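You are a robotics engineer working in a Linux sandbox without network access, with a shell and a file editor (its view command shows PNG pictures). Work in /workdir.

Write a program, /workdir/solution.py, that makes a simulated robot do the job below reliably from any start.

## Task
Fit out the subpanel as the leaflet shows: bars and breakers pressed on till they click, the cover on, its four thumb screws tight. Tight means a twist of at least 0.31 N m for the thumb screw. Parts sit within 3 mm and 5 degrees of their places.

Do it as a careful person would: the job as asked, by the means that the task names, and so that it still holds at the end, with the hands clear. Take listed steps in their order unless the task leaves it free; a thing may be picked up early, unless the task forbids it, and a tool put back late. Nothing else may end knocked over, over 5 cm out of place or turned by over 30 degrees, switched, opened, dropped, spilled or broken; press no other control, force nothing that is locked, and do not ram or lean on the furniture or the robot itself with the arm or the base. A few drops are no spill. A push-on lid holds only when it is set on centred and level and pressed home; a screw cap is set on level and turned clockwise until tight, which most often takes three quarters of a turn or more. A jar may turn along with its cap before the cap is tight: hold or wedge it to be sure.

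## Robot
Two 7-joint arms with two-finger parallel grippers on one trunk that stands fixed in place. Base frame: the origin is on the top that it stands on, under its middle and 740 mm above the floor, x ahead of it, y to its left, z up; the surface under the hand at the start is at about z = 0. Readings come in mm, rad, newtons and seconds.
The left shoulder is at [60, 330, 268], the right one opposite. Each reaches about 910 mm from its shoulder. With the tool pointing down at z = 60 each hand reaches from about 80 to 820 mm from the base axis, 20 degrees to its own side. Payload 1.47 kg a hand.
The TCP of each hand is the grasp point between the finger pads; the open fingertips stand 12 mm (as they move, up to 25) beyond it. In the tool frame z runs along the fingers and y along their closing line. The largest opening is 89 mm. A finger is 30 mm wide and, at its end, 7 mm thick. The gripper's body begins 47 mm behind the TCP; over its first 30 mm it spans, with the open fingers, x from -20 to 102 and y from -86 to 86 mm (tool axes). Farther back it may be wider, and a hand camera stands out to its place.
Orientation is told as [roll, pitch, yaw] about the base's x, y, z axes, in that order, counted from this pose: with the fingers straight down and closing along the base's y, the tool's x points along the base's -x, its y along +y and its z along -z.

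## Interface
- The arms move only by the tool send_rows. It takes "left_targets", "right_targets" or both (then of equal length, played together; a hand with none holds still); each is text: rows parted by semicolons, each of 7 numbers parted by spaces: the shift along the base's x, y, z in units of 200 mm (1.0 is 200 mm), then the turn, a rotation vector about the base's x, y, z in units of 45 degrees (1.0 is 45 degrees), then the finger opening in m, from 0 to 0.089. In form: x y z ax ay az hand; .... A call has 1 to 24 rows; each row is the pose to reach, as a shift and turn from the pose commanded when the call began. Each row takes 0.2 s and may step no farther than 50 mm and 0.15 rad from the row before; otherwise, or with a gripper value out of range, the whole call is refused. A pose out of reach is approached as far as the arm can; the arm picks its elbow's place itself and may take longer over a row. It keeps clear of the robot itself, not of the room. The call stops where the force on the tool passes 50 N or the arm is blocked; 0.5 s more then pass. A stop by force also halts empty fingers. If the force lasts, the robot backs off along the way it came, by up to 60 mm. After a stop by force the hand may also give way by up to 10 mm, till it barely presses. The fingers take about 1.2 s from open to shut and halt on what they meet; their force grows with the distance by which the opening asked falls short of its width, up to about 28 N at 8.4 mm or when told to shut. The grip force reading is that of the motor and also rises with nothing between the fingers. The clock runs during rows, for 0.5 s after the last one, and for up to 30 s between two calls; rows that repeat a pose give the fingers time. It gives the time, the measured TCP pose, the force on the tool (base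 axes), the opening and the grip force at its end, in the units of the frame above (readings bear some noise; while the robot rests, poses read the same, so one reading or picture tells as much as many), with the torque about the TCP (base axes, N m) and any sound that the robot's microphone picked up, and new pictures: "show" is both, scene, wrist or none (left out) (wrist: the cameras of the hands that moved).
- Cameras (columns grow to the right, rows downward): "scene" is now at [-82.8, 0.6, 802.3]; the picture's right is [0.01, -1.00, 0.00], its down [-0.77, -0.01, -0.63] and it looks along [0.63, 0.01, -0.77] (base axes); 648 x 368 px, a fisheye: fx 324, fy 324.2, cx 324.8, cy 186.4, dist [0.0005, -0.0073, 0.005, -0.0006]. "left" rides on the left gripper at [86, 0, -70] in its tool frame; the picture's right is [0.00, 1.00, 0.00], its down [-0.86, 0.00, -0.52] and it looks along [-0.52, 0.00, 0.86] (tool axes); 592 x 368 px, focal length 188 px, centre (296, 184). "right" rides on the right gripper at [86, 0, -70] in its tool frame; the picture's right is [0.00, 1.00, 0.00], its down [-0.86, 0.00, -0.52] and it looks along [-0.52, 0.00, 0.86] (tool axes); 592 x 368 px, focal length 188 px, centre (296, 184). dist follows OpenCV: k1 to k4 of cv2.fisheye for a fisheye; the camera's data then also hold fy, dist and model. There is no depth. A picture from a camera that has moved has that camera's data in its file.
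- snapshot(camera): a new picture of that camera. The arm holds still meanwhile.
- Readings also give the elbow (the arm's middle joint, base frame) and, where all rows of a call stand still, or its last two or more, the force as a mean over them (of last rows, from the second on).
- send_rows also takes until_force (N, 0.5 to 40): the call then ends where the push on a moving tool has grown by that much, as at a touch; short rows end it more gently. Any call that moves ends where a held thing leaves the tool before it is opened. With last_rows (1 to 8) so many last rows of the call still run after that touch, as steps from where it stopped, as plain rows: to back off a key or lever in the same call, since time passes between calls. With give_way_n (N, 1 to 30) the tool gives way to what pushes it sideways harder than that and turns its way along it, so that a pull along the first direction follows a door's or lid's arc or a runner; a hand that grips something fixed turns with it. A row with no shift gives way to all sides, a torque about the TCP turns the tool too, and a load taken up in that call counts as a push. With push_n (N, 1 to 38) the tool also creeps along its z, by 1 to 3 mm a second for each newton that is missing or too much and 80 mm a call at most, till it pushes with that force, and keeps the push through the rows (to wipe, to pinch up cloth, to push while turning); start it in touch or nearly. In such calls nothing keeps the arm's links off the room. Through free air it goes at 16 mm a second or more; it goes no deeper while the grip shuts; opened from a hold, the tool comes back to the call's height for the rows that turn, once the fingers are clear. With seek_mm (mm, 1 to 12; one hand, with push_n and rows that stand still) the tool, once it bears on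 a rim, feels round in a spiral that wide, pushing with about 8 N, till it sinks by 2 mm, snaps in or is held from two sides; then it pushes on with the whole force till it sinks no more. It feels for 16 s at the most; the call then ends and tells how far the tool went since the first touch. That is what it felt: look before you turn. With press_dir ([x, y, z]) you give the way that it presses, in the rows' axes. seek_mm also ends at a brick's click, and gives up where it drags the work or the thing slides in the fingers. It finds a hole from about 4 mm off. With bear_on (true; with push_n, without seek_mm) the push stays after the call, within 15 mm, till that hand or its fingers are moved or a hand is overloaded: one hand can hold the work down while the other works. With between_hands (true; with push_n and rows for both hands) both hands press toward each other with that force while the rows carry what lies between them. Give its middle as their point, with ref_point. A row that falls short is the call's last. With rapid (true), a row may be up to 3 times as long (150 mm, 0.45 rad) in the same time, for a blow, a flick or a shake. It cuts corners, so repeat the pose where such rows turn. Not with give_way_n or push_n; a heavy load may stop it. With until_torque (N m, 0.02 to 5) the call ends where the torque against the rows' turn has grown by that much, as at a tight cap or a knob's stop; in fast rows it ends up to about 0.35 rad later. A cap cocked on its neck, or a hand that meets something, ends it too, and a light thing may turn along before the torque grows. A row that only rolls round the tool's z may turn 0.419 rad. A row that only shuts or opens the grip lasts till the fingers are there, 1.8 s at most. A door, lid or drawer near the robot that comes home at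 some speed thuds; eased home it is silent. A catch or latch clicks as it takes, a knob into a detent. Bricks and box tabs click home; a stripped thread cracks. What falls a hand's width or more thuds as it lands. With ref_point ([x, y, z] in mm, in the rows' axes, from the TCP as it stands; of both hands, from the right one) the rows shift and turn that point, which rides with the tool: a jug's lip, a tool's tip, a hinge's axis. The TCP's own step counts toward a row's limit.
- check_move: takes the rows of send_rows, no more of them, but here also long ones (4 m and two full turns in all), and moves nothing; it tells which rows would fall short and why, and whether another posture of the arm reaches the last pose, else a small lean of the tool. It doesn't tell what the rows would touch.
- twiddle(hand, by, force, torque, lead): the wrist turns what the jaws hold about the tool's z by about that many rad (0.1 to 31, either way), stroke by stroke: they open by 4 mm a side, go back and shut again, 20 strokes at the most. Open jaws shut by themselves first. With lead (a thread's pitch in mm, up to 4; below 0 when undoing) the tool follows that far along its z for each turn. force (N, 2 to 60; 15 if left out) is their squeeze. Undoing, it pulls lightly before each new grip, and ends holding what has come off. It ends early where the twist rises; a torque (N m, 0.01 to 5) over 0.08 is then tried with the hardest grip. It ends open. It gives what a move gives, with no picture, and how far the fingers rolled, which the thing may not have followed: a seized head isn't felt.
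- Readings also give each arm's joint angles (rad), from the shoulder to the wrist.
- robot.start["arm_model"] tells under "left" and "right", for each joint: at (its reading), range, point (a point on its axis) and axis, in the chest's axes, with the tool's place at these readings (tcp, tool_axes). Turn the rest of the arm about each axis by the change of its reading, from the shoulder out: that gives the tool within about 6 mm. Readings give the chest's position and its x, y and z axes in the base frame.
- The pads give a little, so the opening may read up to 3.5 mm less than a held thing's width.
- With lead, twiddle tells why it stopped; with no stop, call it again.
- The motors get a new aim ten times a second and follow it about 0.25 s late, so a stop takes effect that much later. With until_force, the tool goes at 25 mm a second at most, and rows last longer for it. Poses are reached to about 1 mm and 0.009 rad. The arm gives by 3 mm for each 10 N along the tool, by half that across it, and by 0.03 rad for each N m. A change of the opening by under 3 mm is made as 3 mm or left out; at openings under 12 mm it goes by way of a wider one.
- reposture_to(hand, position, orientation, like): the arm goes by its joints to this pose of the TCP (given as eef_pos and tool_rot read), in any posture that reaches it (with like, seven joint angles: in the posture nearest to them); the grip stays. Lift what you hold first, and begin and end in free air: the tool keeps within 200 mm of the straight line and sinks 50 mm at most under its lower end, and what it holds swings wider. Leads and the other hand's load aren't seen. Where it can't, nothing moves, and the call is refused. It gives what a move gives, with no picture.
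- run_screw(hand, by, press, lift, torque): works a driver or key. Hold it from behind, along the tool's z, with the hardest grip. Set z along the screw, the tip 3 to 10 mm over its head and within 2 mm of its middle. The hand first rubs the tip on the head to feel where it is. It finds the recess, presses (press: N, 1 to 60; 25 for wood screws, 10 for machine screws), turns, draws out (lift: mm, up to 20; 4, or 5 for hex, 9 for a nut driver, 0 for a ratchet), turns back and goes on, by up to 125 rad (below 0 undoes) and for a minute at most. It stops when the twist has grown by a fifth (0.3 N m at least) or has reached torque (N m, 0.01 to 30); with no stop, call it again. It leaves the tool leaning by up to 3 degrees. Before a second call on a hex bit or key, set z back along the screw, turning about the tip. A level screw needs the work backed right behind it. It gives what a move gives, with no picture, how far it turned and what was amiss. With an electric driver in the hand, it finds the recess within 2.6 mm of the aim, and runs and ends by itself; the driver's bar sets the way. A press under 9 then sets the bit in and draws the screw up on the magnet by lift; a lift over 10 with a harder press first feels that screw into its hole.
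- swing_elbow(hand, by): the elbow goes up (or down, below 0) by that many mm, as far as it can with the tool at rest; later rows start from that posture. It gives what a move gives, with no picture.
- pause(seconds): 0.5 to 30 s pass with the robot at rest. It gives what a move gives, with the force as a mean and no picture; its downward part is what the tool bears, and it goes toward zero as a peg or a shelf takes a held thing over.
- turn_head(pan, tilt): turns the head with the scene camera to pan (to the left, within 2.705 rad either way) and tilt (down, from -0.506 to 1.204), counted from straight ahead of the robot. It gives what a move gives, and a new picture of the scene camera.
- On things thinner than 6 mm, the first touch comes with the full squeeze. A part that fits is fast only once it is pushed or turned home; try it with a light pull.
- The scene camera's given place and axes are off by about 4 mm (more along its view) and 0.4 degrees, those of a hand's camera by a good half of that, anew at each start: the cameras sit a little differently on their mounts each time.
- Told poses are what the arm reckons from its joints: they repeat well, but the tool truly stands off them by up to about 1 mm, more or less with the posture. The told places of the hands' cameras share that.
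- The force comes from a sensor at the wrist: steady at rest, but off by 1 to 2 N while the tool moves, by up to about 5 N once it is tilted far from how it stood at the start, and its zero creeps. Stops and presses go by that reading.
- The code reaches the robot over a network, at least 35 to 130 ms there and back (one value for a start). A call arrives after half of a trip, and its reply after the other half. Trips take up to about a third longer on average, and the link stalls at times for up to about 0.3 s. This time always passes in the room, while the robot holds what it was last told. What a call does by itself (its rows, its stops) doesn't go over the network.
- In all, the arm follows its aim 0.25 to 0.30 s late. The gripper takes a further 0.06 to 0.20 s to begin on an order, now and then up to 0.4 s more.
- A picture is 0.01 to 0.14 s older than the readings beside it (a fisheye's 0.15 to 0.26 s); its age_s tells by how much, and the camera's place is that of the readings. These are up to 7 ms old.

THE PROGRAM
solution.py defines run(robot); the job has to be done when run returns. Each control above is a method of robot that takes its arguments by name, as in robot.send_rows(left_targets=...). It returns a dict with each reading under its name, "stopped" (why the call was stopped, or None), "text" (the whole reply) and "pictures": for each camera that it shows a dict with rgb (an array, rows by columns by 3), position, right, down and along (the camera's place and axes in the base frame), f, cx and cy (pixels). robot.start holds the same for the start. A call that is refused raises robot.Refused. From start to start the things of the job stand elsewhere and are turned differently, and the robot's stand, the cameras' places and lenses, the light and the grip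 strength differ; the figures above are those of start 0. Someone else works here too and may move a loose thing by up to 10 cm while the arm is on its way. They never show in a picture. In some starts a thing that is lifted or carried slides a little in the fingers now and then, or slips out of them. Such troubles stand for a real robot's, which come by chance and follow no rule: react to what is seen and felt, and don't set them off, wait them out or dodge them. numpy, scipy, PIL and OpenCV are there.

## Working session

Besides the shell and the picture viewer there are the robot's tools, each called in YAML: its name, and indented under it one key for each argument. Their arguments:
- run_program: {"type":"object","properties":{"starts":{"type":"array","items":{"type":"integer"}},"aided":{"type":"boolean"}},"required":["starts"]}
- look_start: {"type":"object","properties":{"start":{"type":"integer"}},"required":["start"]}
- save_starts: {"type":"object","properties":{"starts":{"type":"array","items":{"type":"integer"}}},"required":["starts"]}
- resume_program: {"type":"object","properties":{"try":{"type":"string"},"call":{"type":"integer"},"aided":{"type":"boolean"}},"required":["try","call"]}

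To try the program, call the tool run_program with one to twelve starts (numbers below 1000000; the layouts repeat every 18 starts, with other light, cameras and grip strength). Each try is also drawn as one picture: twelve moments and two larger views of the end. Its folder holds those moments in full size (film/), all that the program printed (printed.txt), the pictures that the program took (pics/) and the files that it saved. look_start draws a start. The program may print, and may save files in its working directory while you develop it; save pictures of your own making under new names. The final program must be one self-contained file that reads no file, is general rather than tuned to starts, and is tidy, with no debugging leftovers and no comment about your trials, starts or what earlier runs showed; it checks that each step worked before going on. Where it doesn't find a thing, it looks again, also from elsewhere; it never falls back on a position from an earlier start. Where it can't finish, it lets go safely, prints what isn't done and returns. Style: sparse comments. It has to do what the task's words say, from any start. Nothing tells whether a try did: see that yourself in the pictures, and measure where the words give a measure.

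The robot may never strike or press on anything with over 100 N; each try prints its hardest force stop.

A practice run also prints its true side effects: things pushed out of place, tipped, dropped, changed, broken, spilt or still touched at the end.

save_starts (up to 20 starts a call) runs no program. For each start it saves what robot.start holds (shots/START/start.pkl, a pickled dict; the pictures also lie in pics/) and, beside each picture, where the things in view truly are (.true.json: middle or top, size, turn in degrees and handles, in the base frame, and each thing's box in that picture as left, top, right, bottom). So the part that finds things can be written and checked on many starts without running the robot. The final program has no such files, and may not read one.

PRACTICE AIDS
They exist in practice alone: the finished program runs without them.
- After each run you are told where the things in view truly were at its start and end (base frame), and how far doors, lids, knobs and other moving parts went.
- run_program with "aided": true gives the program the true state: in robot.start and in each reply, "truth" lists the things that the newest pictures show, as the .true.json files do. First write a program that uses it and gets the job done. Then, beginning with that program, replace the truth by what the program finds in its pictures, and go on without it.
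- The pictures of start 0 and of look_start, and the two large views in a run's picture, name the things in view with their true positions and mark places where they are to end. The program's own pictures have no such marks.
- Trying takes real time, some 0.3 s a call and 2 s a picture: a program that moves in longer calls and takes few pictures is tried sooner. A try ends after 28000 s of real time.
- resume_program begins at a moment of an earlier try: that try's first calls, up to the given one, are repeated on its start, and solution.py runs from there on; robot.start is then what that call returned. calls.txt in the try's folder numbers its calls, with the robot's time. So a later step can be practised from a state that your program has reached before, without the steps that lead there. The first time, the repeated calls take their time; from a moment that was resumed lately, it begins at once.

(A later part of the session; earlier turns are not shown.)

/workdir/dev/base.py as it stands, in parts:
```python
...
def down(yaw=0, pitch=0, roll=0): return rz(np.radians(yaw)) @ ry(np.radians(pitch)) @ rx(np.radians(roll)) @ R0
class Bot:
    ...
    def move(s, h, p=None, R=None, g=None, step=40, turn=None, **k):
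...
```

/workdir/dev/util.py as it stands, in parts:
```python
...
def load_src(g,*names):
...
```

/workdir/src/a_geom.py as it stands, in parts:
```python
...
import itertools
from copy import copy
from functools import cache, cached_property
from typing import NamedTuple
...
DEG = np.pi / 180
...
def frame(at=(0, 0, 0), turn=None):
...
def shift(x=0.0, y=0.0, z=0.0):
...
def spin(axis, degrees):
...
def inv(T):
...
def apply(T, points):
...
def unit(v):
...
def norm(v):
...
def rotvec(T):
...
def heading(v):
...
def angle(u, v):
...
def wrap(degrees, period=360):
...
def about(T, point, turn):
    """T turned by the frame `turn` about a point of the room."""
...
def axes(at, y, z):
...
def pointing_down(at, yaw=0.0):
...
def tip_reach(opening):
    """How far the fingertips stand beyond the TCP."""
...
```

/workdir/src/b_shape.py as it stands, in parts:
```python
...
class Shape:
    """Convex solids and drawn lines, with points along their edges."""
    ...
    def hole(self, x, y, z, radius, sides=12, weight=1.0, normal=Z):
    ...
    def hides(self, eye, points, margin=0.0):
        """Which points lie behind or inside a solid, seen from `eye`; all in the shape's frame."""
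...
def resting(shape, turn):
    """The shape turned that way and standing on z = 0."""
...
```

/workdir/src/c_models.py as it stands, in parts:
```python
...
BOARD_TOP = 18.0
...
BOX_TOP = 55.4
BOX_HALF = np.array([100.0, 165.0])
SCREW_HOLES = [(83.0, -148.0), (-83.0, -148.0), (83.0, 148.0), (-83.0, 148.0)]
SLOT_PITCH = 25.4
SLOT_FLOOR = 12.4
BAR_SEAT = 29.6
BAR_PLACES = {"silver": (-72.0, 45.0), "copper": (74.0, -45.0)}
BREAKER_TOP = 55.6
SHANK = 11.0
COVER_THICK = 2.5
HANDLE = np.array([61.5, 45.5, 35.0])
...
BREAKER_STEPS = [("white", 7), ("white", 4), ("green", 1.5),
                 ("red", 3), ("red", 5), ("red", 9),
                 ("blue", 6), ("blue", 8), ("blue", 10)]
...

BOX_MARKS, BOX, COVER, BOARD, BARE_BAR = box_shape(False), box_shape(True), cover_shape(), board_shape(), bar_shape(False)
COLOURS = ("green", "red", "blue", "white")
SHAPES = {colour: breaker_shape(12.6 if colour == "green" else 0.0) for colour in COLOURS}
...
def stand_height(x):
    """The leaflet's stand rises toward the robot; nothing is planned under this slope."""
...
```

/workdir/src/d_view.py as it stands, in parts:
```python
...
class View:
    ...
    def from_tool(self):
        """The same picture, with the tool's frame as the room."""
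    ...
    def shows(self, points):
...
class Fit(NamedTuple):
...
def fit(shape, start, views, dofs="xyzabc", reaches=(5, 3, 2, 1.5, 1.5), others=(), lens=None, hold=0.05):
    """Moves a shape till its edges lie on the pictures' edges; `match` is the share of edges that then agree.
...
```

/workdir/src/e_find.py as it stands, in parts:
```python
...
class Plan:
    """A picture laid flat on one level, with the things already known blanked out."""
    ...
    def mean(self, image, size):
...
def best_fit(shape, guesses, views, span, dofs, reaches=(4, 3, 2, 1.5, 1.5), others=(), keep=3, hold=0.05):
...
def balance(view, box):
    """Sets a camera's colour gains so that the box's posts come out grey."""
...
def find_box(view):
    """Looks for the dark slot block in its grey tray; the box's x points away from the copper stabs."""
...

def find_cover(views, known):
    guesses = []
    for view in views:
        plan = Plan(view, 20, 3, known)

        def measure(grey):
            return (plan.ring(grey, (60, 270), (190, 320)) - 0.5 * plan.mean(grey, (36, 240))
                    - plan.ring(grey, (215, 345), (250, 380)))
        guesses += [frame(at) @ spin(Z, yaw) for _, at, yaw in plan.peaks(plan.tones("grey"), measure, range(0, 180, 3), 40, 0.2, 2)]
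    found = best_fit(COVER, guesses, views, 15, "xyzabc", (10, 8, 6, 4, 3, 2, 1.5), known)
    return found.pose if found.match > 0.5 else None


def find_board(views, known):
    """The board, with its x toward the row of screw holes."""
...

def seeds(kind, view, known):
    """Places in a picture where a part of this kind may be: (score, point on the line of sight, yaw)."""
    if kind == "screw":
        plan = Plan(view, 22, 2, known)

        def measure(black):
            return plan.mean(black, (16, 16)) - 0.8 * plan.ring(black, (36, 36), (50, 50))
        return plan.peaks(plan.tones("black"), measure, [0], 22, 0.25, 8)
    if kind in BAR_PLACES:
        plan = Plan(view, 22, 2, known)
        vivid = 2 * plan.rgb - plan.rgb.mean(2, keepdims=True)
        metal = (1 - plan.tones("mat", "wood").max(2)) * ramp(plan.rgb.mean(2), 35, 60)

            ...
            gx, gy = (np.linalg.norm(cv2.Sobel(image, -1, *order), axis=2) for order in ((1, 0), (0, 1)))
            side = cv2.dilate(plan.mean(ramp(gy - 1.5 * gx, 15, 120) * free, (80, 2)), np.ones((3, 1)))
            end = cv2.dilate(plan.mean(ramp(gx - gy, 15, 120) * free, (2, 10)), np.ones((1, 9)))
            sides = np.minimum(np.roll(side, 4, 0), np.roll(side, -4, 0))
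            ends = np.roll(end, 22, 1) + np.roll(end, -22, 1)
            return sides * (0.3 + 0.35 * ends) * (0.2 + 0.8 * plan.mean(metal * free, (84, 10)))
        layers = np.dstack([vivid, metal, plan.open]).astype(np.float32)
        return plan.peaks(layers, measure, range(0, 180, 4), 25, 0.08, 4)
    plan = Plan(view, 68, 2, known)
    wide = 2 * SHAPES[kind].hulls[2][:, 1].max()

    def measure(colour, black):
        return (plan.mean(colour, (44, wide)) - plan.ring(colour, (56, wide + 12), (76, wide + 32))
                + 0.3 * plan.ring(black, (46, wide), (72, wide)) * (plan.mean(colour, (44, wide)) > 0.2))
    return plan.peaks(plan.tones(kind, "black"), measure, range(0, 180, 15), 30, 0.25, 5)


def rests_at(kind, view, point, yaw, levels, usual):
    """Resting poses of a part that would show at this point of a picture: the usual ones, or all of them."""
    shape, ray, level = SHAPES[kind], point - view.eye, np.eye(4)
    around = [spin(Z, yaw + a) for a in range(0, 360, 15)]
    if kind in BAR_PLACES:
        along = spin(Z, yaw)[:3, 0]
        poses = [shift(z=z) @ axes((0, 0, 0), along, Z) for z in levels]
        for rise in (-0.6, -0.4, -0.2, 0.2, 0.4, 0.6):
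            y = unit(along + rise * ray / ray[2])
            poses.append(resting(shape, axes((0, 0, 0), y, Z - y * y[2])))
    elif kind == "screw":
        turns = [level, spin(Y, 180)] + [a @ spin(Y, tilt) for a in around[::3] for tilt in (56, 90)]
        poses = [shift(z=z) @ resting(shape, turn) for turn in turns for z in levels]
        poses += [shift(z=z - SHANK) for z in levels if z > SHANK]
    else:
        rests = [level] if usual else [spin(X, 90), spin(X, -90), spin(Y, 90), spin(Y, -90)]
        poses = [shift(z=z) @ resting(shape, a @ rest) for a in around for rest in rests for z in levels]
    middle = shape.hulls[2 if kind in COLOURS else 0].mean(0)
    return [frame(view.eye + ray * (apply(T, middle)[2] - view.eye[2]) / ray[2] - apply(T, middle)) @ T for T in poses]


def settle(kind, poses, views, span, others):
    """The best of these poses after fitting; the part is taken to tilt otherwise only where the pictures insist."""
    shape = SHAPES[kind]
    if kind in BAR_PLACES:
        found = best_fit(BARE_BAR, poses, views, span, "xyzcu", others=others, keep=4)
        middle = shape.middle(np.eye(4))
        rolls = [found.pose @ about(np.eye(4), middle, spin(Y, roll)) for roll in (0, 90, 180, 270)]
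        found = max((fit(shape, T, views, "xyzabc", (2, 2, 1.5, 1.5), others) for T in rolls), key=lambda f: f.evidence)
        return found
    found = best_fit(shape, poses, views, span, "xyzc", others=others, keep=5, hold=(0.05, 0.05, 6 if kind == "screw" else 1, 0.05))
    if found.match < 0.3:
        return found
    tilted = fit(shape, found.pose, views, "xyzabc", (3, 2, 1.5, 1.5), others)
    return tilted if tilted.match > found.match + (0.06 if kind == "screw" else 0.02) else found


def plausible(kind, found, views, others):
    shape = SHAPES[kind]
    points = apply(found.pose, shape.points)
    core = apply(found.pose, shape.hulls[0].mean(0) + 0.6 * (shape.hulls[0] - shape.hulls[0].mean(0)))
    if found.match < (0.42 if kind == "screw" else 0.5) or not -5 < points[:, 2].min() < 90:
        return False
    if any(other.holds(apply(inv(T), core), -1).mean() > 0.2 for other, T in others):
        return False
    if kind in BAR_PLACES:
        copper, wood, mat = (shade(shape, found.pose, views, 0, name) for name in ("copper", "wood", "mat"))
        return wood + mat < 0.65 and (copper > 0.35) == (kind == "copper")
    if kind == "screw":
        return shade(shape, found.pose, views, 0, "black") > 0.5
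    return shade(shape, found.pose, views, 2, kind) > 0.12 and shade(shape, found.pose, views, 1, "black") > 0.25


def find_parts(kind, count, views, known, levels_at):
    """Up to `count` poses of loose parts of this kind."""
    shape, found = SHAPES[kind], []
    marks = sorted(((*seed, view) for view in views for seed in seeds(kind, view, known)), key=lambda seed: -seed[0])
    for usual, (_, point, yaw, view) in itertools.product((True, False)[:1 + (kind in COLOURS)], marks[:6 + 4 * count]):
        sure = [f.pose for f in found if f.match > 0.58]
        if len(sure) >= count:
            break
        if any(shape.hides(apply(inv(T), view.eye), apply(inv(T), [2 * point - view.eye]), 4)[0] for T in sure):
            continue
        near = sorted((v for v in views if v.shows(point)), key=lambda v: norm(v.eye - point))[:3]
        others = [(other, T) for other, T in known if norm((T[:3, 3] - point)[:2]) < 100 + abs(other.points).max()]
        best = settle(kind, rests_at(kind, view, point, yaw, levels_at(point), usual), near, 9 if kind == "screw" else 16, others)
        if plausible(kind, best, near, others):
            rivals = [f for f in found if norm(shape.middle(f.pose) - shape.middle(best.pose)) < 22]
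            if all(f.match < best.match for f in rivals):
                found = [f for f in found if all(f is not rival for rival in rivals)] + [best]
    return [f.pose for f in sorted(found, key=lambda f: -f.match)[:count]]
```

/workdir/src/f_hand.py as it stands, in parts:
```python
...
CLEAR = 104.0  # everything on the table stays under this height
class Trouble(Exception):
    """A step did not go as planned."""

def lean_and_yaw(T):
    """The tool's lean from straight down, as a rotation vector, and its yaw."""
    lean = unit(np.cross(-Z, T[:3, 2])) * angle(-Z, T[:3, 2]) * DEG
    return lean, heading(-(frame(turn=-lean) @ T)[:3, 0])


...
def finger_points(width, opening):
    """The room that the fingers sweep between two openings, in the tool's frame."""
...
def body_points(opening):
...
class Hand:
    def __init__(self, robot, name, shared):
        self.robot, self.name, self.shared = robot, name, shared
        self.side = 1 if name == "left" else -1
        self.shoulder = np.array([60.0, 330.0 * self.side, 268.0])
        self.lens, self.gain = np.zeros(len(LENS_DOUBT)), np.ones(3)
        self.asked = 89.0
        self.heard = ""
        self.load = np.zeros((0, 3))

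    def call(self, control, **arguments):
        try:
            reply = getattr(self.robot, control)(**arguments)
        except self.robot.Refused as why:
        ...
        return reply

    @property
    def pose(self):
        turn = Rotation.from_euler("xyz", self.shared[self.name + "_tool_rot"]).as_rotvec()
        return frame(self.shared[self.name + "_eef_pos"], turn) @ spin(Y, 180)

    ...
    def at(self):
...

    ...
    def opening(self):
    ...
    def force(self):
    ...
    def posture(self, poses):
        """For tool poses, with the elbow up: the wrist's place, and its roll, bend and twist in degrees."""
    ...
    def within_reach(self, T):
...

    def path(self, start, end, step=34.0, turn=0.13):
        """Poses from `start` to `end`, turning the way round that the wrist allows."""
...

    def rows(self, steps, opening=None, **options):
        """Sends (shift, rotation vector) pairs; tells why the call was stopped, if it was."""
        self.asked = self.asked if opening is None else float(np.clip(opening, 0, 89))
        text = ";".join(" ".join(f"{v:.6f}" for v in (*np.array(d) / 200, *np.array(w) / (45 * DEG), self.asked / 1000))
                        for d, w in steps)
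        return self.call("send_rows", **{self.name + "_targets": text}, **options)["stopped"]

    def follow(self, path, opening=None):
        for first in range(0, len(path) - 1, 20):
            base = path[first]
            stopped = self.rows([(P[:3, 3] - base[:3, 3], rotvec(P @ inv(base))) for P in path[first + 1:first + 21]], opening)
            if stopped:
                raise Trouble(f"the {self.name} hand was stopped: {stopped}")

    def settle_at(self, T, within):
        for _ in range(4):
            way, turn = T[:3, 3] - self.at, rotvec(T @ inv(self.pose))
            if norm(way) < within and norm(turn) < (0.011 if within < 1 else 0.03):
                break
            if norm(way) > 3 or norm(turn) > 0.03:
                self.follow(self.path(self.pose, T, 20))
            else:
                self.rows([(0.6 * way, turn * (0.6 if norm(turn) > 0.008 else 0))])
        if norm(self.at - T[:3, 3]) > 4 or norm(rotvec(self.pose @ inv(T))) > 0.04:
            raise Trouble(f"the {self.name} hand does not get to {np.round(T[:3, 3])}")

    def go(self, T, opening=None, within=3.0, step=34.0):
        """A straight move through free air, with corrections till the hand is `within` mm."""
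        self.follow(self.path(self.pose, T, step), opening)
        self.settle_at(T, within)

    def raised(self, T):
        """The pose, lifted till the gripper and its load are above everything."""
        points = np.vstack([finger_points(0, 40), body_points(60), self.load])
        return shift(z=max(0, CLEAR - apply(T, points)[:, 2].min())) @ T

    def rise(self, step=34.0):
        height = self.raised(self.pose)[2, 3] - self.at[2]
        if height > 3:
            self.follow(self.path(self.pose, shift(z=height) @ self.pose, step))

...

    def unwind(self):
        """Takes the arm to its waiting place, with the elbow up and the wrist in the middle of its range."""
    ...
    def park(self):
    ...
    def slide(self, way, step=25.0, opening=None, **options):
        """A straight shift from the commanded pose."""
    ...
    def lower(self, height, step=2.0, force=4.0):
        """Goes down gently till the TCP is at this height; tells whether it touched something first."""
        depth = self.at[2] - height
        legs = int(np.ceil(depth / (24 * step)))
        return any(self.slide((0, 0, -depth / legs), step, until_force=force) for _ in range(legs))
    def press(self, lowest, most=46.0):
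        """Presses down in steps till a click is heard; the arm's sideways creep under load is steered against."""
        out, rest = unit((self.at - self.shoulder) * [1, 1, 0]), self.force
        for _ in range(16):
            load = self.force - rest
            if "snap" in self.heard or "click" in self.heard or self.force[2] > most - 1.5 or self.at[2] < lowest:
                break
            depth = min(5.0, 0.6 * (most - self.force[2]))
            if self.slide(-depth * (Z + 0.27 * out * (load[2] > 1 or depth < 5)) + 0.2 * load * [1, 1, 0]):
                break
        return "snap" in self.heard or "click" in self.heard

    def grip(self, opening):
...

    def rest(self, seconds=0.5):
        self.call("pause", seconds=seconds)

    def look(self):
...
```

run_program:
  starts: [6,9]
  aided: true

```text
start 6: the program ran to its end; ended at 417 s after 125 calls; force stops 0; side effects: none; picture: runs/011_start6/film.png
truly, at the start (base frame, mm): dead front cover middle [442.0, -540.0, 33.0], turned 93.0 degrees; double breaker middle [371.0, 288.0, 51.0], turned 99.0 degrees; plug-on breaker middle [517.0, 113.0, 51.0], turned 99.0 degrees; plug-on breaker middle [482.0, 326.0, 51.0], turned 99.0 degrees; plug-on breaker middle [404.0, 95.0, 51.0], turned 99.0 degrees; plug-on breaker middle [508.0, 167.0, 51.0], turned 99.0 degrees; plug-on breaker middle [393.0, 157.0, 51.0], turned 99.0 degrees; plug-on breaker middle [490.0, 273.0, 51.0], turned 99.0 degrees; plug-on breaker middle [499.0, 220.0, 51.0], turned 99.0 degrees; plug-on breaker middle [383.0, 219.0, 51.0], turned 99.0 degrees; neutral bar middle [624.0, 305.0, 24.0], turned 99.0 degrees; ground bar middle [645.0, 179.0, 24.0], turned 99.0 degrees; thumb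 screw middle [598.0, 145.0, 21.0], turned 99.0 degrees; thumb screw middle [588.0, 204.0, 21.0], turned 99.0 degrees; thumb screw middle [578.0, 263.0, 21.0], turned 99.0 degrees; thumb screw middle [568.0, 323.0, 21.0], turned 99.0 degrees
truly, at the end (base frame, mm): dead front cover middle [497.0, -118.0, 74.0], turned 90.0 degrees; double breaker middle [371.0, 288.0, 51.0], turned 99.0 degrees; plug-on breaker middle [517.0, 113.0, 51.0], turned 99.0 degrees; plug-on breaker middle [482.0, 326.0, 51.0], turned 99.0 degrees; plug-on breaker middle [403.0, 95.0, 51.0], turned 99.0 degrees; plug-on breaker middle [508.0, 167.0, 51.0], turned 99.0 degrees; plug-on breaker middle [393.0, 157.0, 51.0], turned 99.0 degrees; plug-on breaker middle [490.0, 273.0, 51.0], turned 99.0 degrees; plug-on breaker middle [499.0, 220.0, 51.0], turned 99.0 degrees; plug-on breaker middle [383.0, 219.0, 51.0], turned 99.0 degrees; neutral bar middle [624.0, 305.0, 24.0], turned 99.0 degrees; thumb screw middle [580.0, 29.0, 62.0], turned 76.0 degrees; thumb screw middle [414.0, 29.0, 62.0], turned 74.0 degrees; thumb screw middle [578.0, 263.0, 21.0], turned 99.0 degrees; thumb screw middle [568.0, 323.0, 21.0], turned 99.0 degrees; subpanel box middle [497.0, -119.0, 28.0], turned 90.0 degrees
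w -87.0 F [ 0.  -0.1 -0.1] T [ 0.02 -0.01  0.  ] op 10.0 []
  in hand [-0.64  0.64  2.1 ] [0.25 2.56 0.02] 0.90
  in hand [ 0.2  -0.14  0.67] [0.05 0.58 0.07] 0.94
  in hand [ 0.04  0.05 -0.05] [ 0.05  0.07 -0.02] 0.93
  in hand [ 0.23 -0.02  0.08] [-0.02 -0.04 -0.08] 0.94
120 touch r [435.4 -77.4  85. ] [-3.5 -0.4] yaw -89.7 F [ 0.2 -0.5 -2.8] T [0.22 0.24 0.  ] op 10.0 ['stopped in row 11 (right hand): the fo']
  left [0.19 0.44 0.27]
  in hand [-0.03 -0.33  0.06] [-0.04  0.21  0.05] 0.96
cover sits [-0.03  0.44  0.  ] [ 0.    0.   -0.03] 0.8518015321659954
screw refit [-0.16 -0.5   0.  ] 0.81
140 shut l [596.8 145.1  48.5] [ 0.3 -0. ] yaw 149.9 F [ 0.  -0.1  0.1] T [0. 0. 0.] op 24.8 []
  in hand [-0.07  0.    0.05] [-0.    0.17 -0.  ] 0.57
  hole [-0.01 -0.05  0.  ] 0.891233167776659
152 touch l [579.7  28.6  92.7] [0.4 0.1] yaw 149.9 F [-0.1 -0.1  0.2] T [-0.01 -0.01  0.  ] op 24.8 ['stopped in row 15 (left hand): the for']
  left [ 0.09 -0.27 -6.88]
220 twiddle l [580.2  28.7  91.5] [-0.6 -0.3] yaw -30.1 F [-0.3  0.  -0.3] T [ 0.   -0.04  0.01] op 36.4 ['fingers rolled: 18.85', 'strokes: 7']
  left [ 0.59 -0.17 -8.08] None
266 twiddle l [580.4  28.4  90.7] [-0.4 -0.6] yaw 129.0 F [-0.3  0.1 -0.3] T [-0.02 -0.04  0.01] op 37.6 ['fingers rolled: 6.318', 'strokes: 5', 'stopped: the twist at the wrist rose to the torque asked for']
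  left [ 0.79 -0.47 -8.88] 'the twist at the wrist rose to the torque asked for'
screw refit [-0.3 -0.6  0. ] 0.79
278 shut l [587.3 204.4  50.2] [0.1 0.1] yaw 150.2 F [-0.3 -0.5  0.3] T [ 0.05 -0.06  0.01] op 24.8 []
  in hand [-0.02  0.    0.27] [-0.    0.45  0.  ] 0.83
  hole [-0.19  0.39  0.  ] 0.8756723770070259
291 touch l [414.3  28.9  94.5] [0.3 0.4] yaw 150.1 F [-0.2 -0.9  0.3] T [ 0.06 -0.03 -0.01] op 24.8 ['stopped in row 14 (left hand): the for']
  left [ 0.24  0.1  -6.89]
308 seek l [413.3  29.4  94.3] [-0.7 -0.1] yaw 152.1 F [0.4 2.7 7.1] T [-0.04  0.   -0.01] op 24.8 ['the left tool went since the first touch: [-0.8, 0.7, -0.1]']
  left [-0.76  0.6  -7.09]
380 twiddle l [414.9  28.5  93.2] [-0.5  0. ] yaw -59.2 F [-0.4 -0.4  0.2] T [ 0.05 -0.06  0.01] op 37.6 ['fingers rolled: 19.373', 'strokes: 7']
  left [ 0.84 -0.3  -8.19] None
417 twiddle l [412.9  28.6  92.5] [0.3 0.6] yaw 6.5 F [-0.2 -0.7  0.1] T [ 0.11 -0.03  0.  ] op 37.6 ['fingers rolled: 5.376', 'strokes: 4', 'stopped: the twist at the wrist rose to the torque asked for']
  left [-1.16 -0.2  -8.89] 'the twist at the wrist rose to the torque asked for'

start 9: the program crashed; ended at 172 s after 116 calls; force stops 0; side effects: none; picture: runs/011_start9/film.png
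truly, at the start (base frame, mm): dead front cover middle [523.0, -439.0, 38.0], turned 17.0 degrees; double breaker middle [403.0, 393.0, 51.0], turned 90.0 degrees; plug-on breaker middle [518.0, 197.0, 51.0], turned 90.0 degrees; plug-on breaker middle [518.0, 413.0, 51.0], turned 90.0 degrees; plug-on breaker middle [403.0, 197.0, 51.0], turned 90.0 degrees; plug-on breaker middle [518.0, 251.0, 51.0], turned 90.0 degrees; plug-on breaker middle [403.0, 260.0, 51.0], turned 90.0 degrees; plug-on breaker middle [518.0, 359.0, 51.0], turned 90.0 degrees; plug-on breaker middle [518.0, 305.0, 51.0], turned 90.0 degrees; plug-on breaker middle [403.0, 323.0, 51.0], turned 90.0 degrees; neutral bar middle [655.0, 369.0, 24.0], turned 90.0 degrees; ground bar middle [655.0, 241.0, 24.0], turned 90.0 degrees; thumb screw middle [603.0, 215.0, 21.0], turned 90.0 degrees; thumb screw middle [603.0, 275.0, 21.0], turned 90.0 degrees; thumb screw middle [674.0, 495.0, 14.0], turned -76.0 degrees; thumb screw middle [603.0, 395.0, 21.0], turned 90.0 degrees
truly, at the end (base frame, mm): dead front cover middle [523.0, -439.0, 38.0], turned 17.0 degrees; double breaker middle [403.0, 393.0, 51.0], turned 90.0 degrees; plug-on breaker middle [518.0, 197.0, 51.0], turned 90.0 degrees; plug-on breaker middle [518.0, 413.0, 51.0], turned 90.0 degrees; plug-on breaker middle [404.0, 198.0, 51.0], turned 90.0 degrees; plug-on breaker middle [518.0, 251.0, 51.0], turned 90.0 degrees; plug-on breaker middle [498.0, 18.0, 47.0], turned 90.0 degrees; plug-on breaker middle [518.0, 359.0, 51.0], turned 90.0 degrees; plug-on breaker middle [518.0, 305.0, 51.0], turned 90.0 degrees; plug-on breaker middle [403.0, 323.0, 51.0], turned 90.0 degrees; neutral bar middle [426.0, 25.0, 36.0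], turned 90.0 degrees; ground bar middle [572.0, -65.0, 36.0], turned 90.0 degrees; thumb screw middle [603.0, 215.0, 21.0], turned 90.0 degrees; thumb screw middle [603.0, 275.0, 21.0], turned 90.0 degrees; thumb screw middle [674.0, 495.0, 14.0], turned -76.0 degrees; thumb screw middle [603.0, 395.0, 21.0], turned 90.0 degrees
.9 -0.8  0.1] T [-0.04 -0.04  0.  ] op 12.0 ['stopped in row 9 (left hand): the forc']
  left [ 0.07 -0.41  2.8 ] "stopped in row 9 (left hand): the force on the tool changed by as much as was asked; the commanded pose now lies on the row's line, as far along as the tool got"
117 touch l [427.2  25.4  68.3] [ 0.6 -0.2] yaw 90.0 F [-0.2  0.5  0.8] T [-0.06 -0.01  0.01] op 0.0 ['stopped in row 17 (left hand): the for']
True heard: snap
120 pressed l [426.9  25.4  66.8] [ 0.2 -0.8] yaw 89.9 F [-4.6  3.5 25.5] T [-0.06  0.12  0.  ] op 0.0 ['heard: snap']
white refit [-0.43 -2.45  0.  ] 0.76
132 shut l [403.6 259.2  91.5] [0.3 0.1] yaw 90.3 F [-1.1  0.3  0.1] T [-0.02 -0.12  0.01] op 43.9 []
  in hand [-0.45  0.    1.01] [-0.   -0.88  0.  ] 0.62
  box [-0.12 -0.26  0.  ] 0.8004179114206553
147 touch l [499.4  18.9  89.1] [-0.7  0.3] yaw 89.9 F [-0.8  0.1  2. ] T [-0.02 -0.04  0.01] op 43.9 []
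  left [ 0.18 -0.19  1.39]
  sits [0.21 0.3  0.  ] 0.6322546416962668
157 touch l [484.9  18.6  96.2] [0.  0.2] yaw 179.4 F [-0.4  0.2  0.4] T [-0.03 -0.06  0.01] op 0.0 ['stopped in row 15 (left hand): the for']
True heard: snap
160 pressed l [484.3  18.2  94.8] [-0.3 -0.4] yaw 179.4 F [-4.8  2.5 22.2] T [0.03 0.12 0.05] op 0.0 ['heard: snap']
red refit [ 1.12 -1.46  0.  ] 0.80
171 shut l [404.2 197.3  90.9] [0.  0.3] yaw 89.9 F [-0.4  0.   0.2] T [-0.04 -0.1   0.01] op 43.9 []
Traceback (most recent call last):
  File "solution.py", line 1006, in run
    try: run2(robot)
         ~~~~^^^^^^^
  File "solution.py", line 1047, in run2
    seat = shift(0, (n - 5.5) * SLOT_PITCH, 14.2); L.travel(shift(z=70) @ lb @ seat @ g); v = L.look(); g = in_hand(v, SHAPES[k], g)
                                                   ~~~~~~~~^^^^^^^^^^^^^^^^^^^^^^^^^^^^^
  File "solution.py", line 933, in travel
    self.rise()
    ~~~~~~~~~^^
  File "solution.py", line 929, in rise
    self.follow(self.path(self.pose, shift(z=height) @ self.pose, step))
    ~~~~~~~~~~~^^^^^^^^^^^^^^^^^^^^^^^^^^^^^^^^^^^^^^^^^^^^^^^^^^^^^^^^^
  File "solution.py", line 902, in follow
    raise Trouble(f"the {self.name} hand was stopped: {stopped}")
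<run_path>.Trouble: the left hand was stopped: stopped in row 3 (left hand): the held thing left the tool; the commanded pose is now the measured one
```

```bash
cd /workdir
cut -c1-190 runs/011_start9/printed.txt | head -24; cut -c1-190 runs/011_start6/printed.txt | head -14; tail -3 runs/011_start9/calls.txt; ls -la --time-style=full-iso runs/011_start6 | cut -c30-
```

```text
left [499.17 -18.65   0.  ] 0.8523587090553302
copper refit [ 0.02 -1.19  0.  ] 0.88
62 shut l [657.1 241.5  46.3] [-0.   2.4] yaw 90.2 F [-0.2  0.2  0.5] T [ 0.01 -0.04  0.01] op 12.0 []
  in hand [0.11 0.   0.05] [ 0.   0.1 -0. ] 0.46
  box [ 0.38 -0.07  0.  ] 0.8274207954636577
74 touch l [573.1 -64.6  60.1] [ 0.1 -0.4] yaw 89.8 F [-0.6  0.2  0.4] T [-0.07  0.02  0.01] op 12.0 ['stopped in row 10 (left hand): the for']
  left [-0.71 -0.15  1.97] "stopped in row 10 (left hand): the force on the tool changed by as much as was asked; the commanded pose now lies on the row's line, as far along as the tool got"
82 touch l [573.3 -64.5  68.5] [ 0.1 -0.4] yaw 89.8 F [-0.5  0.7  0.5] T [-0.09 -0.06  0.01] op 0.0 ['stopped in row 17 (left hand): the for']
True heard: snap
84 pressed l [572.8 -64.6  67.3] [-0.2 -1.1] yaw 89.8 F [-1.8  1.5 17.4] T [ 0.06  0.04 -0.01] op 0.0 ['heard: snap']
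silver refit [-1.45 -1.04  0.  ] 0.86
100 shut l [656.3 369.7  45.5] [0.5 3.6] yaw 89.7 F [ 0.   0.2 -0.1] T [-0.01 -0.04  0.  ] op 12.0 []
  in hand [0.38 0.   0.22] [-0.    0.61 -0.  ] 0.66
  box [-0.32 -0.89  0.  ] 0.7405211370517527
110 touch l [427.   25.4  59.7] [ 0.6 -0.2] yaw 90.0 F [-0.9 -0.8  0.1] T [-0.04 -0.04  0.  ] op 12.0 ['stopped in row 9 (left hand): the forc']
  left [ 0.07 -0.41  2.8 ] "stopped in row 9 (left hand): the force on the tool changed by as much as was asked; the commanded pose now lies on the row's line, as far along as the tool got"
117 touch l [427.2  25.4  68.3] [ 0.6 -0.2] yaw 90.0 F [-0.2  0.5  0.8] T [-0.06 -0.01  0.01] op 0.0 ['stopped in row 17 (left hand): the for']
True heard: snap
120 pressed l [426.9  25.4  66.8] [ 0.2 -0.8] yaw 89.9 F [-4.6  3.5 25.5] T [-0.06  0.12  0.  ] op 0.0 ['heard: snap']
white refit [-0.43 -2.45  0.  ] 0.76
132 shut l [403.6 259.2  91.5] [0.3 0.1] yaw 90.3 F [-1.1  0.3  0.1] T [-0.02 -0.12  0.01] op 43.9 []
  in hand [-0.45  0.    1.01] [-0.   -0.88  0.  ] 0.62
  box [-0.12 -0.26  0.  ] 0.8004179114206553
147 touch l [499.4  18.9  89.1] [-0.7  0.3] yaw 89.9 F [-0.8  0.1  2. ] T [-0.02 -0.04  0.01] op 43.9 []
left [ 497.41 -119.25    0.  ] 0.8128753855590843
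right [ 497.34 -118.42    0.  ] 0.8549762658910014
97 shut r [ 378.9 -503.    49.1] [3.9 2.2] yaw -87.0 F [ 0.  -0.1 -0.1] T [ 0.02 -0.01  0.  ] op 10.0 []
  in hand [-0.64  0.64  2.1 ] [0.25 2.56 0.02] 0.90
  in hand [ 0.2  -0.14  0.67] [0.05 0.58 0.07] 0.94
  in hand [ 0.04  0.05 -0.05] [ 0.05  0.07 -0.02] 0.93
  in hand [ 0.23 -0.02  0.08] [-0.02 -0.04 -0.08] 0.94
120 touch r [435.4 -77.4  85. ] [-3.5 -0.4] yaw -89.7 F [ 0.2 -0.5 -2.8] T [0.22 0.24 0.  ] op 10.0 ['stopped in row 11 (right hand): the fo']
  left [0.19 0.44 0.27]
  in hand [-0.03 -0.33  0.06] [-0.04  0.21  0.05] 0.96
cover sits [-0.03  0.44  0.  ] [ 0.    0.   -0.03] 0.8518015321659954
screw refit [-0.16 -0.5   0.  ] 0.81
140 shut l [596.8 145.1  48.5] [ 0.3 -0. ] yaw 149.9 F [ 0.  -0.1  0.1] T [0. 0. 0.] op 24.8 []
  in hand [-0.07  0.    0.05] [-0.    0.17 -0.  ] 0.57
114 168.6 s send_rows
115 170.6 s send_rows
116 171.8 s send_rows

 4096 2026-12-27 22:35:26.141519663 +0000 .
 4096 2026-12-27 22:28:29.705502098 +0000 ..
 2549 1970-01-01 00:00:00.000000000 +0000 calls.txt
 4096 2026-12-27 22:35:26.113519662 +0000 film
67411 1970-01-01 00:00:00.000000000 +0000 film.png
18337 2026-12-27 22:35:08.225518907 +0000 log.pkl
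 4096 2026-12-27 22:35:08.181585063 +0000 pics
 2646 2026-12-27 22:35:07.212390370 +0000 printed.txt
53651 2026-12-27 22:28:29.713040906 +0000 solution.py
```

View /workdir/runs/011_start6/film.png

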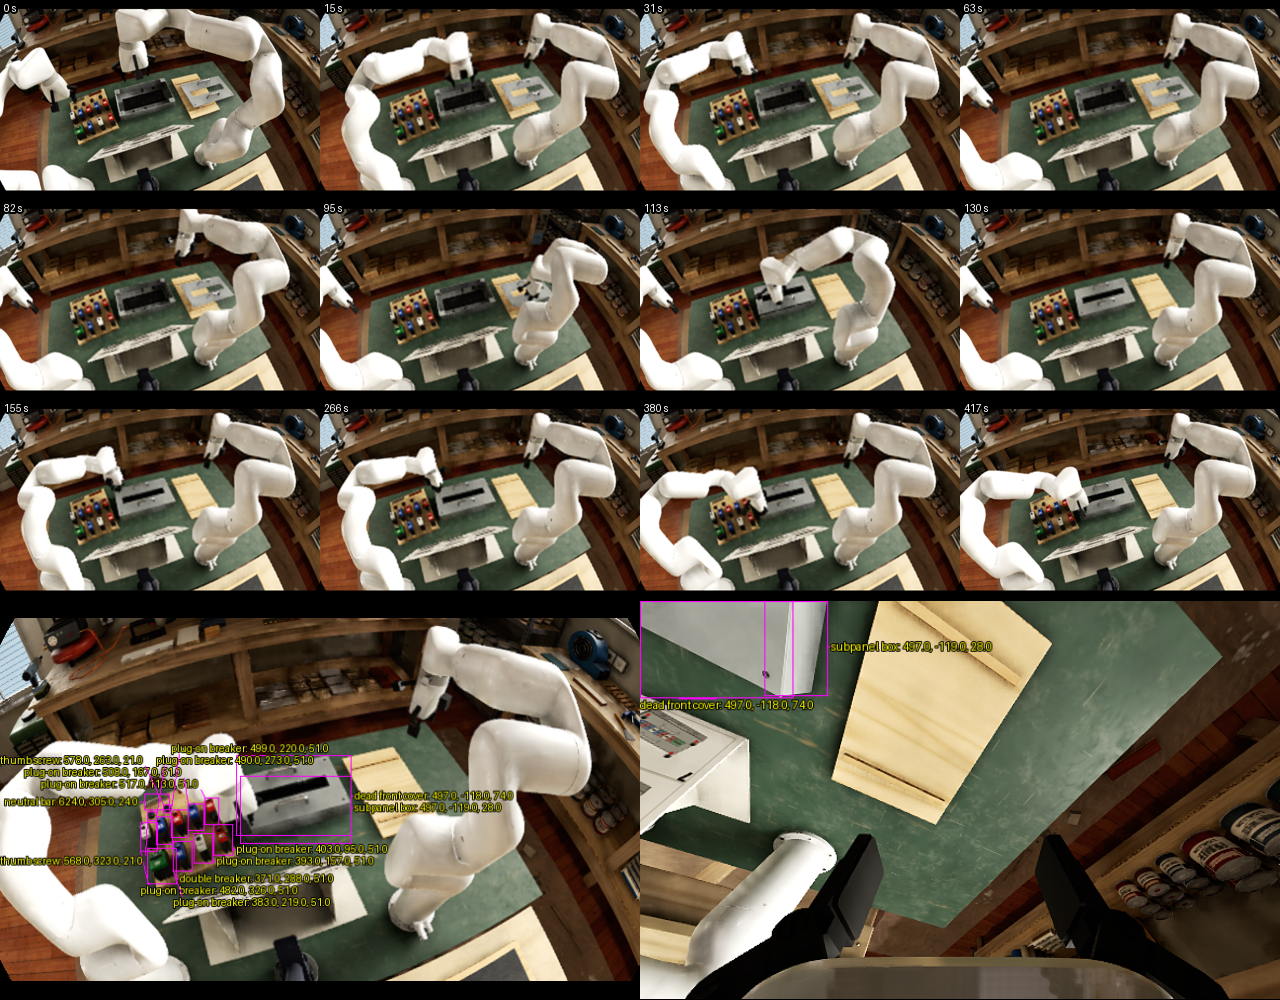

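```bash
cd /workdir && python3 - <<'E'
p='src/f_hand.py'; s=open(p).read()
a=s.index('    def path(self'); b=s.index('    def rows(self')
s=s[:a]+'''    def path(self, start, end, step=32.0, turn=0.13):
        """Poses from `start` to `end`, turning the way round that the wrist allows; a load's middle goes straight."""
        (lean0, yaw0), (lean1, yaw1) = lean_and_yaw(start), lean_and_yaw(end)
        pivot = self.load.mean(0) if len(self.load) else np.zeros(3)
        first, way = apply(start, pivot), apply(end, pivot) - apply(start, pivot)
        now = self.shared[self.name + "_joint angles"][6] / DEG
        for yaw in wrap(yaw1 - yaw0) + np.array([0, -360, 360]):
            swing = abs(yaw) * DEG + 1.1 * norm(lean1 - lean0)
            n = int(max(1, np.ceil((norm(way) + swing * norm(pivot)) / step), np.ceil(swing / turn)))
            poses = np.array([frame(first + s * way, lean0 + s * (lean1 - lean0)) @ pointing_down((0, 0, 0), yaw0 + s * yaw) @ frame(-pivot)
                              for s in np.arange(n + 1) / n])
            twist = np.unwrap(self.posture(poses)[3], period=360)
            if abs(twist[-1] - twist[0] + now + wrap(twist[0] - now)) <= 180:
                return poses
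        raise Trouble(f"the {self.name} wrist cannot turn that way")

'''+s[b:]
a=s.index('    def rows(self'); b=s.index('    def unwind(self')
s=s[:a]+'''    def rows(self, steps, opening=None, **options):
        """Sends (shift, rotation vector) pairs; tells why the call was stopped, if it was."""
        self.asked = self.asked if opening is None else float(np.clip(opening, 0, 89))
        text = ";".join(" ".join(f"{v:.6f}" for v in (*np.array(d) / 200, *np.array(w) / (45 * DEG), self.asked / 1000))
                        for d, w in steps)
        stopped = self.call("send_rows", **{self.name + "_targets": text}, **options)["stopped"]
        if len(self.load) and ("left the tool" in (stopped or "") or self.opening < 0.5 * self.width):
            self.load = self.load[:0]
            raise Slipped("it slipped out of the fingers")
        return stopped

    def follow(self, path, opening=None):
        for first in range(0, len(path) - 1, 20):
            base = path[first]
            stopped = self.rows([(P[:3, 3] - base[:3, 3], rotvec(P @ inv(base))) for P in path[first + 1:first + 21]], opening)
            if stopped:
                raise Trouble(f"the {self.name} hand was stopped: {stopped}")

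    def settle_at(self, T, within):
        for _ in range(4):
            way, turn = T[:3, 3] - self.at, rotvec(T @ inv(self.pose))
            if norm(way) < within and norm(turn) < (0.011 if within < 1 else 0.03):
                break
            if norm(way) > 3 or norm(turn) > 0.03:
                self.follow(self.path(self.pose, T, 20))
            else:
                self.rows([(0.6 * way, turn * (0.6 if norm(turn) > 0.008 else 0))])
        if norm(self.at - T[:3, 3]) > 4 or norm(rotvec(self.pose @ inv(T))) > 0.04:
            raise Trouble(f"the {self.name} hand does not get to {np.round(T[:3, 3])}")

    def go(self, T, within=0.3, step=8.0):
        """A short straight move, with corrections till the hand is `within` mm."""
        self.follow(self.path(self.pose, T, step, 0.05))
        self.settle_at(T, within)

    def raised(self, T):
        """The pose, lifted till the gripper and its load are above everything."""
        points = np.vstack([finger_points(0, 40), body_points(60), self.load])
        return shift(z=max(0, CLEAR - apply(T, points)[:, 2].min())) @ T

    def rise(self, step=25.0):
        height = self.raised(self.pose)[2, 3] - self.at[2]
        if height > 3:
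            self.follow(self.path(self.pose, shift(z=height) @ self.pose, step))

    def travel(self, T, opening=None, step=32.0):
        """Goes up, over everything and carefully down to a pose."""
        self.rise()
        above = self.raised(T)
        self.follow([self.pose] + [self.raised(P) for P in self.path(self.pose, above, step)[1:]], opening)
        self.settle_at(above, 3.0)
        if above[2, 3] - T[2, 3] > 3 and self.lower(T[2, 3], 5, 6):
            raise Trouble(f"the {self.name} hand met something on its way down")

'''+s[b:]
s=s.replace('''def lean_and_yaw(T):''','''class Slipped(Trouble):
    """A held thing has left the fingers."""


def lean_and_yaw(T):''')
s=s.replace("        self.load = np.zeros((0, 3))\n","        self.load, self.width = np.zeros((0, 3)), 0.0\n")
s=s.replace('''    def rest(self, seconds=0.5):
        self.call("pause", seconds=seconds)
''','''    def hold(self, shape, grasp):
        self.load, self.width = apply(inv(grasp), shape.points), self.opening

    def release(self, opening):
        self.load = self.load[:0]
        self.grip(opening)
''')
s=s.replace('''        out, rest = unit((self.at - self.shoulder) * [1, 1, 0]), self.force
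        for _ in range(16):
            load = self.force - rest
            if "snap" in self.heard or "click" in self.heard or self.force[2] > most - 1.5 or self.at[2] < lowest:
                break
            depth = min(5.0, 0.6 * (most - self.force[2]))
            if self.slide(-depth * (Z + 0.27 * out * (load[2] > 1 or depth < 5)) + 0.2 * load * [1, 1, 0]):
                break
        return "snap" in self.heard or "click" in self.heard
''','''        out, rest = unit((self.at - self.shoulder) * [1, 1, 0]), self.force
        for _ in range(16):
            load = self.force - rest
            if self.clicked or self.force[2] > most - 1.5 or self.at[2] < lowest:
                break
            depth = min(5.0, 0.6 * (most - self.force[2]))
            if self.slide(-depth * (Z + 0.27 * out * (load[2] > 1)) + 0.2 * load * [1, 1, 0]):
                break
''')
s=s.replace('''    @property
    def torque(self):
        return np.array(self.shared[self.name + "_torque"], float)
''','''    @property
    def clicked(self):
        return "snap" in self.heard or "click" in self.heard
''')
s=s.replace('''        depth = self.at[2] - height
        legs =''','''        depth = max(self.at[2] - height, 0.1)
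        legs =''')
open(p,'w').write(s)

p='src/c_models.py'; s=open(p).read()
s=s.replace("BAR_SEAT = 29.6\n","BREAKER_SEAT = 14.2\nBAR_SEAT = 29.6\nBAR_TOP = 12.1\nSCREW_REST = 51.0\n")
s=s.replace('''BOX_MARKS, BOX,''','''def hole_shape():
    s = Shape(1.5)
    s.hole(0, 0, BOX_TOP + COVER_THICK - SCREW_REST, 2.9)
    return s


COVER_HOLE = hole_shape()
BOX_MARKS, BOX,''')
open(p,'w').write(s)

p='src/e_find.py'; s=open(p).read()
s=s.replace('''def seeds(kind, view, known):''','''def seeds(kind, view, known, in_box=False):''')
s=s.replace("        plan = Plan(view, 22, 2, known)\n","        plan = Plan(view, 22, 2, known, in_box)\n").replace("plan = Plan(view, 68, 2, known)","plan = Plan(view, 68, 2, known, in_box)")
s=s.replace('''def find_cover(views, known):
    guesses = []
    for view in views:
        plan = Plan(view, 20, 3, known)
''','''def find_cover(views, known, level=20, guesses=()):
    guesses = list(guesses)
    for view in views:
        plan = Plan(view, level, 3, known)
''')
s=s.replace('''            poses.append(resting(shape, axes((0, 0, 0), y, Z - y * y[2])))
''','''            poses.append(resting(shape, axes((0, 0, 0), y, Z - y * y[2])))
        if not usual:
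            poses = [shift(z=z) @ resting(shape, a @ spin(X, 90)) for a in around[:6] for z in levels]
''')
a=s.index('def settle(kind'); b=s.index('def plausible(')
s=s[:a]+'''def squared_up(kind, T, levels):
    """The pose stood square on the nearest level, where it nearly is so."""
    shape = SHAPES[kind]
    k = abs(T[2, :3]).argmax()
    up = T[:3, k] * np.sign(T[2, k])
    if angle(up, Z) > 10 or (kind == "screw" and k != 2):
        return None
    T = about(T, shape.middle(T), frame(turn=unit(np.cross(up, Z)) * angle(up, Z) * DEG))
    sunk = [0, SHANK, BOX_TOP + COVER_THICK - SCREW_REST] if kind == "screw" and T[2, 2] > 0 else [0]
    gaps = np.subtract.outer(levels, sunk).ravel() - apply(T, shape.points)[:, 2].min()
    gap = gaps[abs(gaps).argmin()]
    return shift(z=gap) @ T if abs(gap) < 3 else None


def settle(kind, poses, views, span, others, levels):
    """The best of these poses after fitting; the part is taken to tilt only where the pictures insist."""
    shape = SHAPES[kind]
    if kind in BAR_PLACES:
        found = best_fit(BARE_BAR, poses, views, span, "xyzcu", others=others, keep=4)
        middle = shape.middle(np.eye(4))
        rolls = [found.pose @ about(np.eye(4), middle, spin(Y, roll)) for roll in (0, 90, 180, 270)]
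        found = max((fit(shape, T, views, "xyzabc", (2, 2, 1.5, 1.5), others) for T in rolls), key=lambda f: f.evidence)
    else:
        found = best_fit(shape, poses, views, span, "xyzc", others=others, keep=5, hold=(0.05, 0.05, 6 if kind == "screw" else 1, 0.05))
        if found.match < 0.3:
            return found
        tilted = fit(shape, found.pose, views, "xyzabc", (3, 2, 1.5, 1.5), others)
        found = tilted if tilted.match > found.match + (0.06 if kind == "screw" else 0.02) else found
    square = squared_up(kind, found.pose, levels)
    if square is None:
        return found
    square = fit(shape, square, views, "xyc", (2, 2, 1.5, 1.5), others)
    return square if square.match > found.match - 0.1 else found


'''+s[b:]
a=s.index('def find_parts(')
s=s[:a]+'''def nearby(known, point):
    return [(shape, T) for shape, T in known if norm((T[:3, 3] - point)[:2]) < 100 + abs(shape.points).max()]


def find_parts(kind, count, views, known, levels_at, guess=None, in_box=False):
    """Up to `count` poses of loose parts of this kind; `guess` is a pose to try first."""
    shape, found = SHAPES[kind], []
    marks = sorted(((*seed, view) for view in views for seed in seeds(kind, view, known, in_box)), key=lambda seed: -seed[0])
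    marks = marks[:6 + 4 * count]
    if guess is not None:
        marks.insert(0, (np.inf, apply(guess, shape.hulls[2 if kind in COLOURS else 0].mean(0)), heading(guess[:3, 1]), views[0]))
    for usual, (score, point, yaw, view) in itertools.product((True, False)[:1 + (kind != "screw")], marks):
        sure = [f.pose for f in found if f.match > 0.58]
        if len(sure) >= count:
            break
        if any(shape.hides(apply(inv(T), view.eye), apply(inv(T), [2 * point - view.eye]), 4)[0] for T in sure):
            continue
        near = sorted((v for v in views if v.shows(point)), key=lambda v: norm(v.eye - point))[:3]
        others, levels = nearby(known, point), levels_at(point)
        poses = rests_at(kind, view, point, yaw, levels, usual) + [guess] * (score == np.inf)
        best = settle(kind, poses, near, 9 if kind == "screw" else 16, others, levels) if near else Fit(np.eye(4), 0.0, 0.0)
        if plausible(kind, best, near, others):
            rivals = [f for f in found if norm(shape.middle(f.pose) - shape.middle(best.pose)) < 22]
            if all(f.match < best.match for f in rivals):
                found = [f for f in found if all(f is not rival for rival in rivals)] + [best]
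    return [f.pose for f in sorted(found, key=lambda f: -f.match)[:count]]


def in_hand(shape, grasp, view):
    """The tool's pose on a held part, as the picture shows it; the part can only slide or turn between the pads."""
    views, pinch = [view.from_tool()], (0, 0, tip_reach(view.opening) - 4)
    starts = [shift(x, 0, z) @ about(inv(grasp), pinch, spin(Y, turn))
              for x, z, turn in itertools.product((0, -6, 6), (0, 5), (0, -12, 12))]
    fits = [fit(shape, T, views, "xzb", (4, 3, 2, 1.5, 1.5), hold=(0.05, 2, 1)) for T in starts]
    best = max(fits, key=lambda f: f.match)
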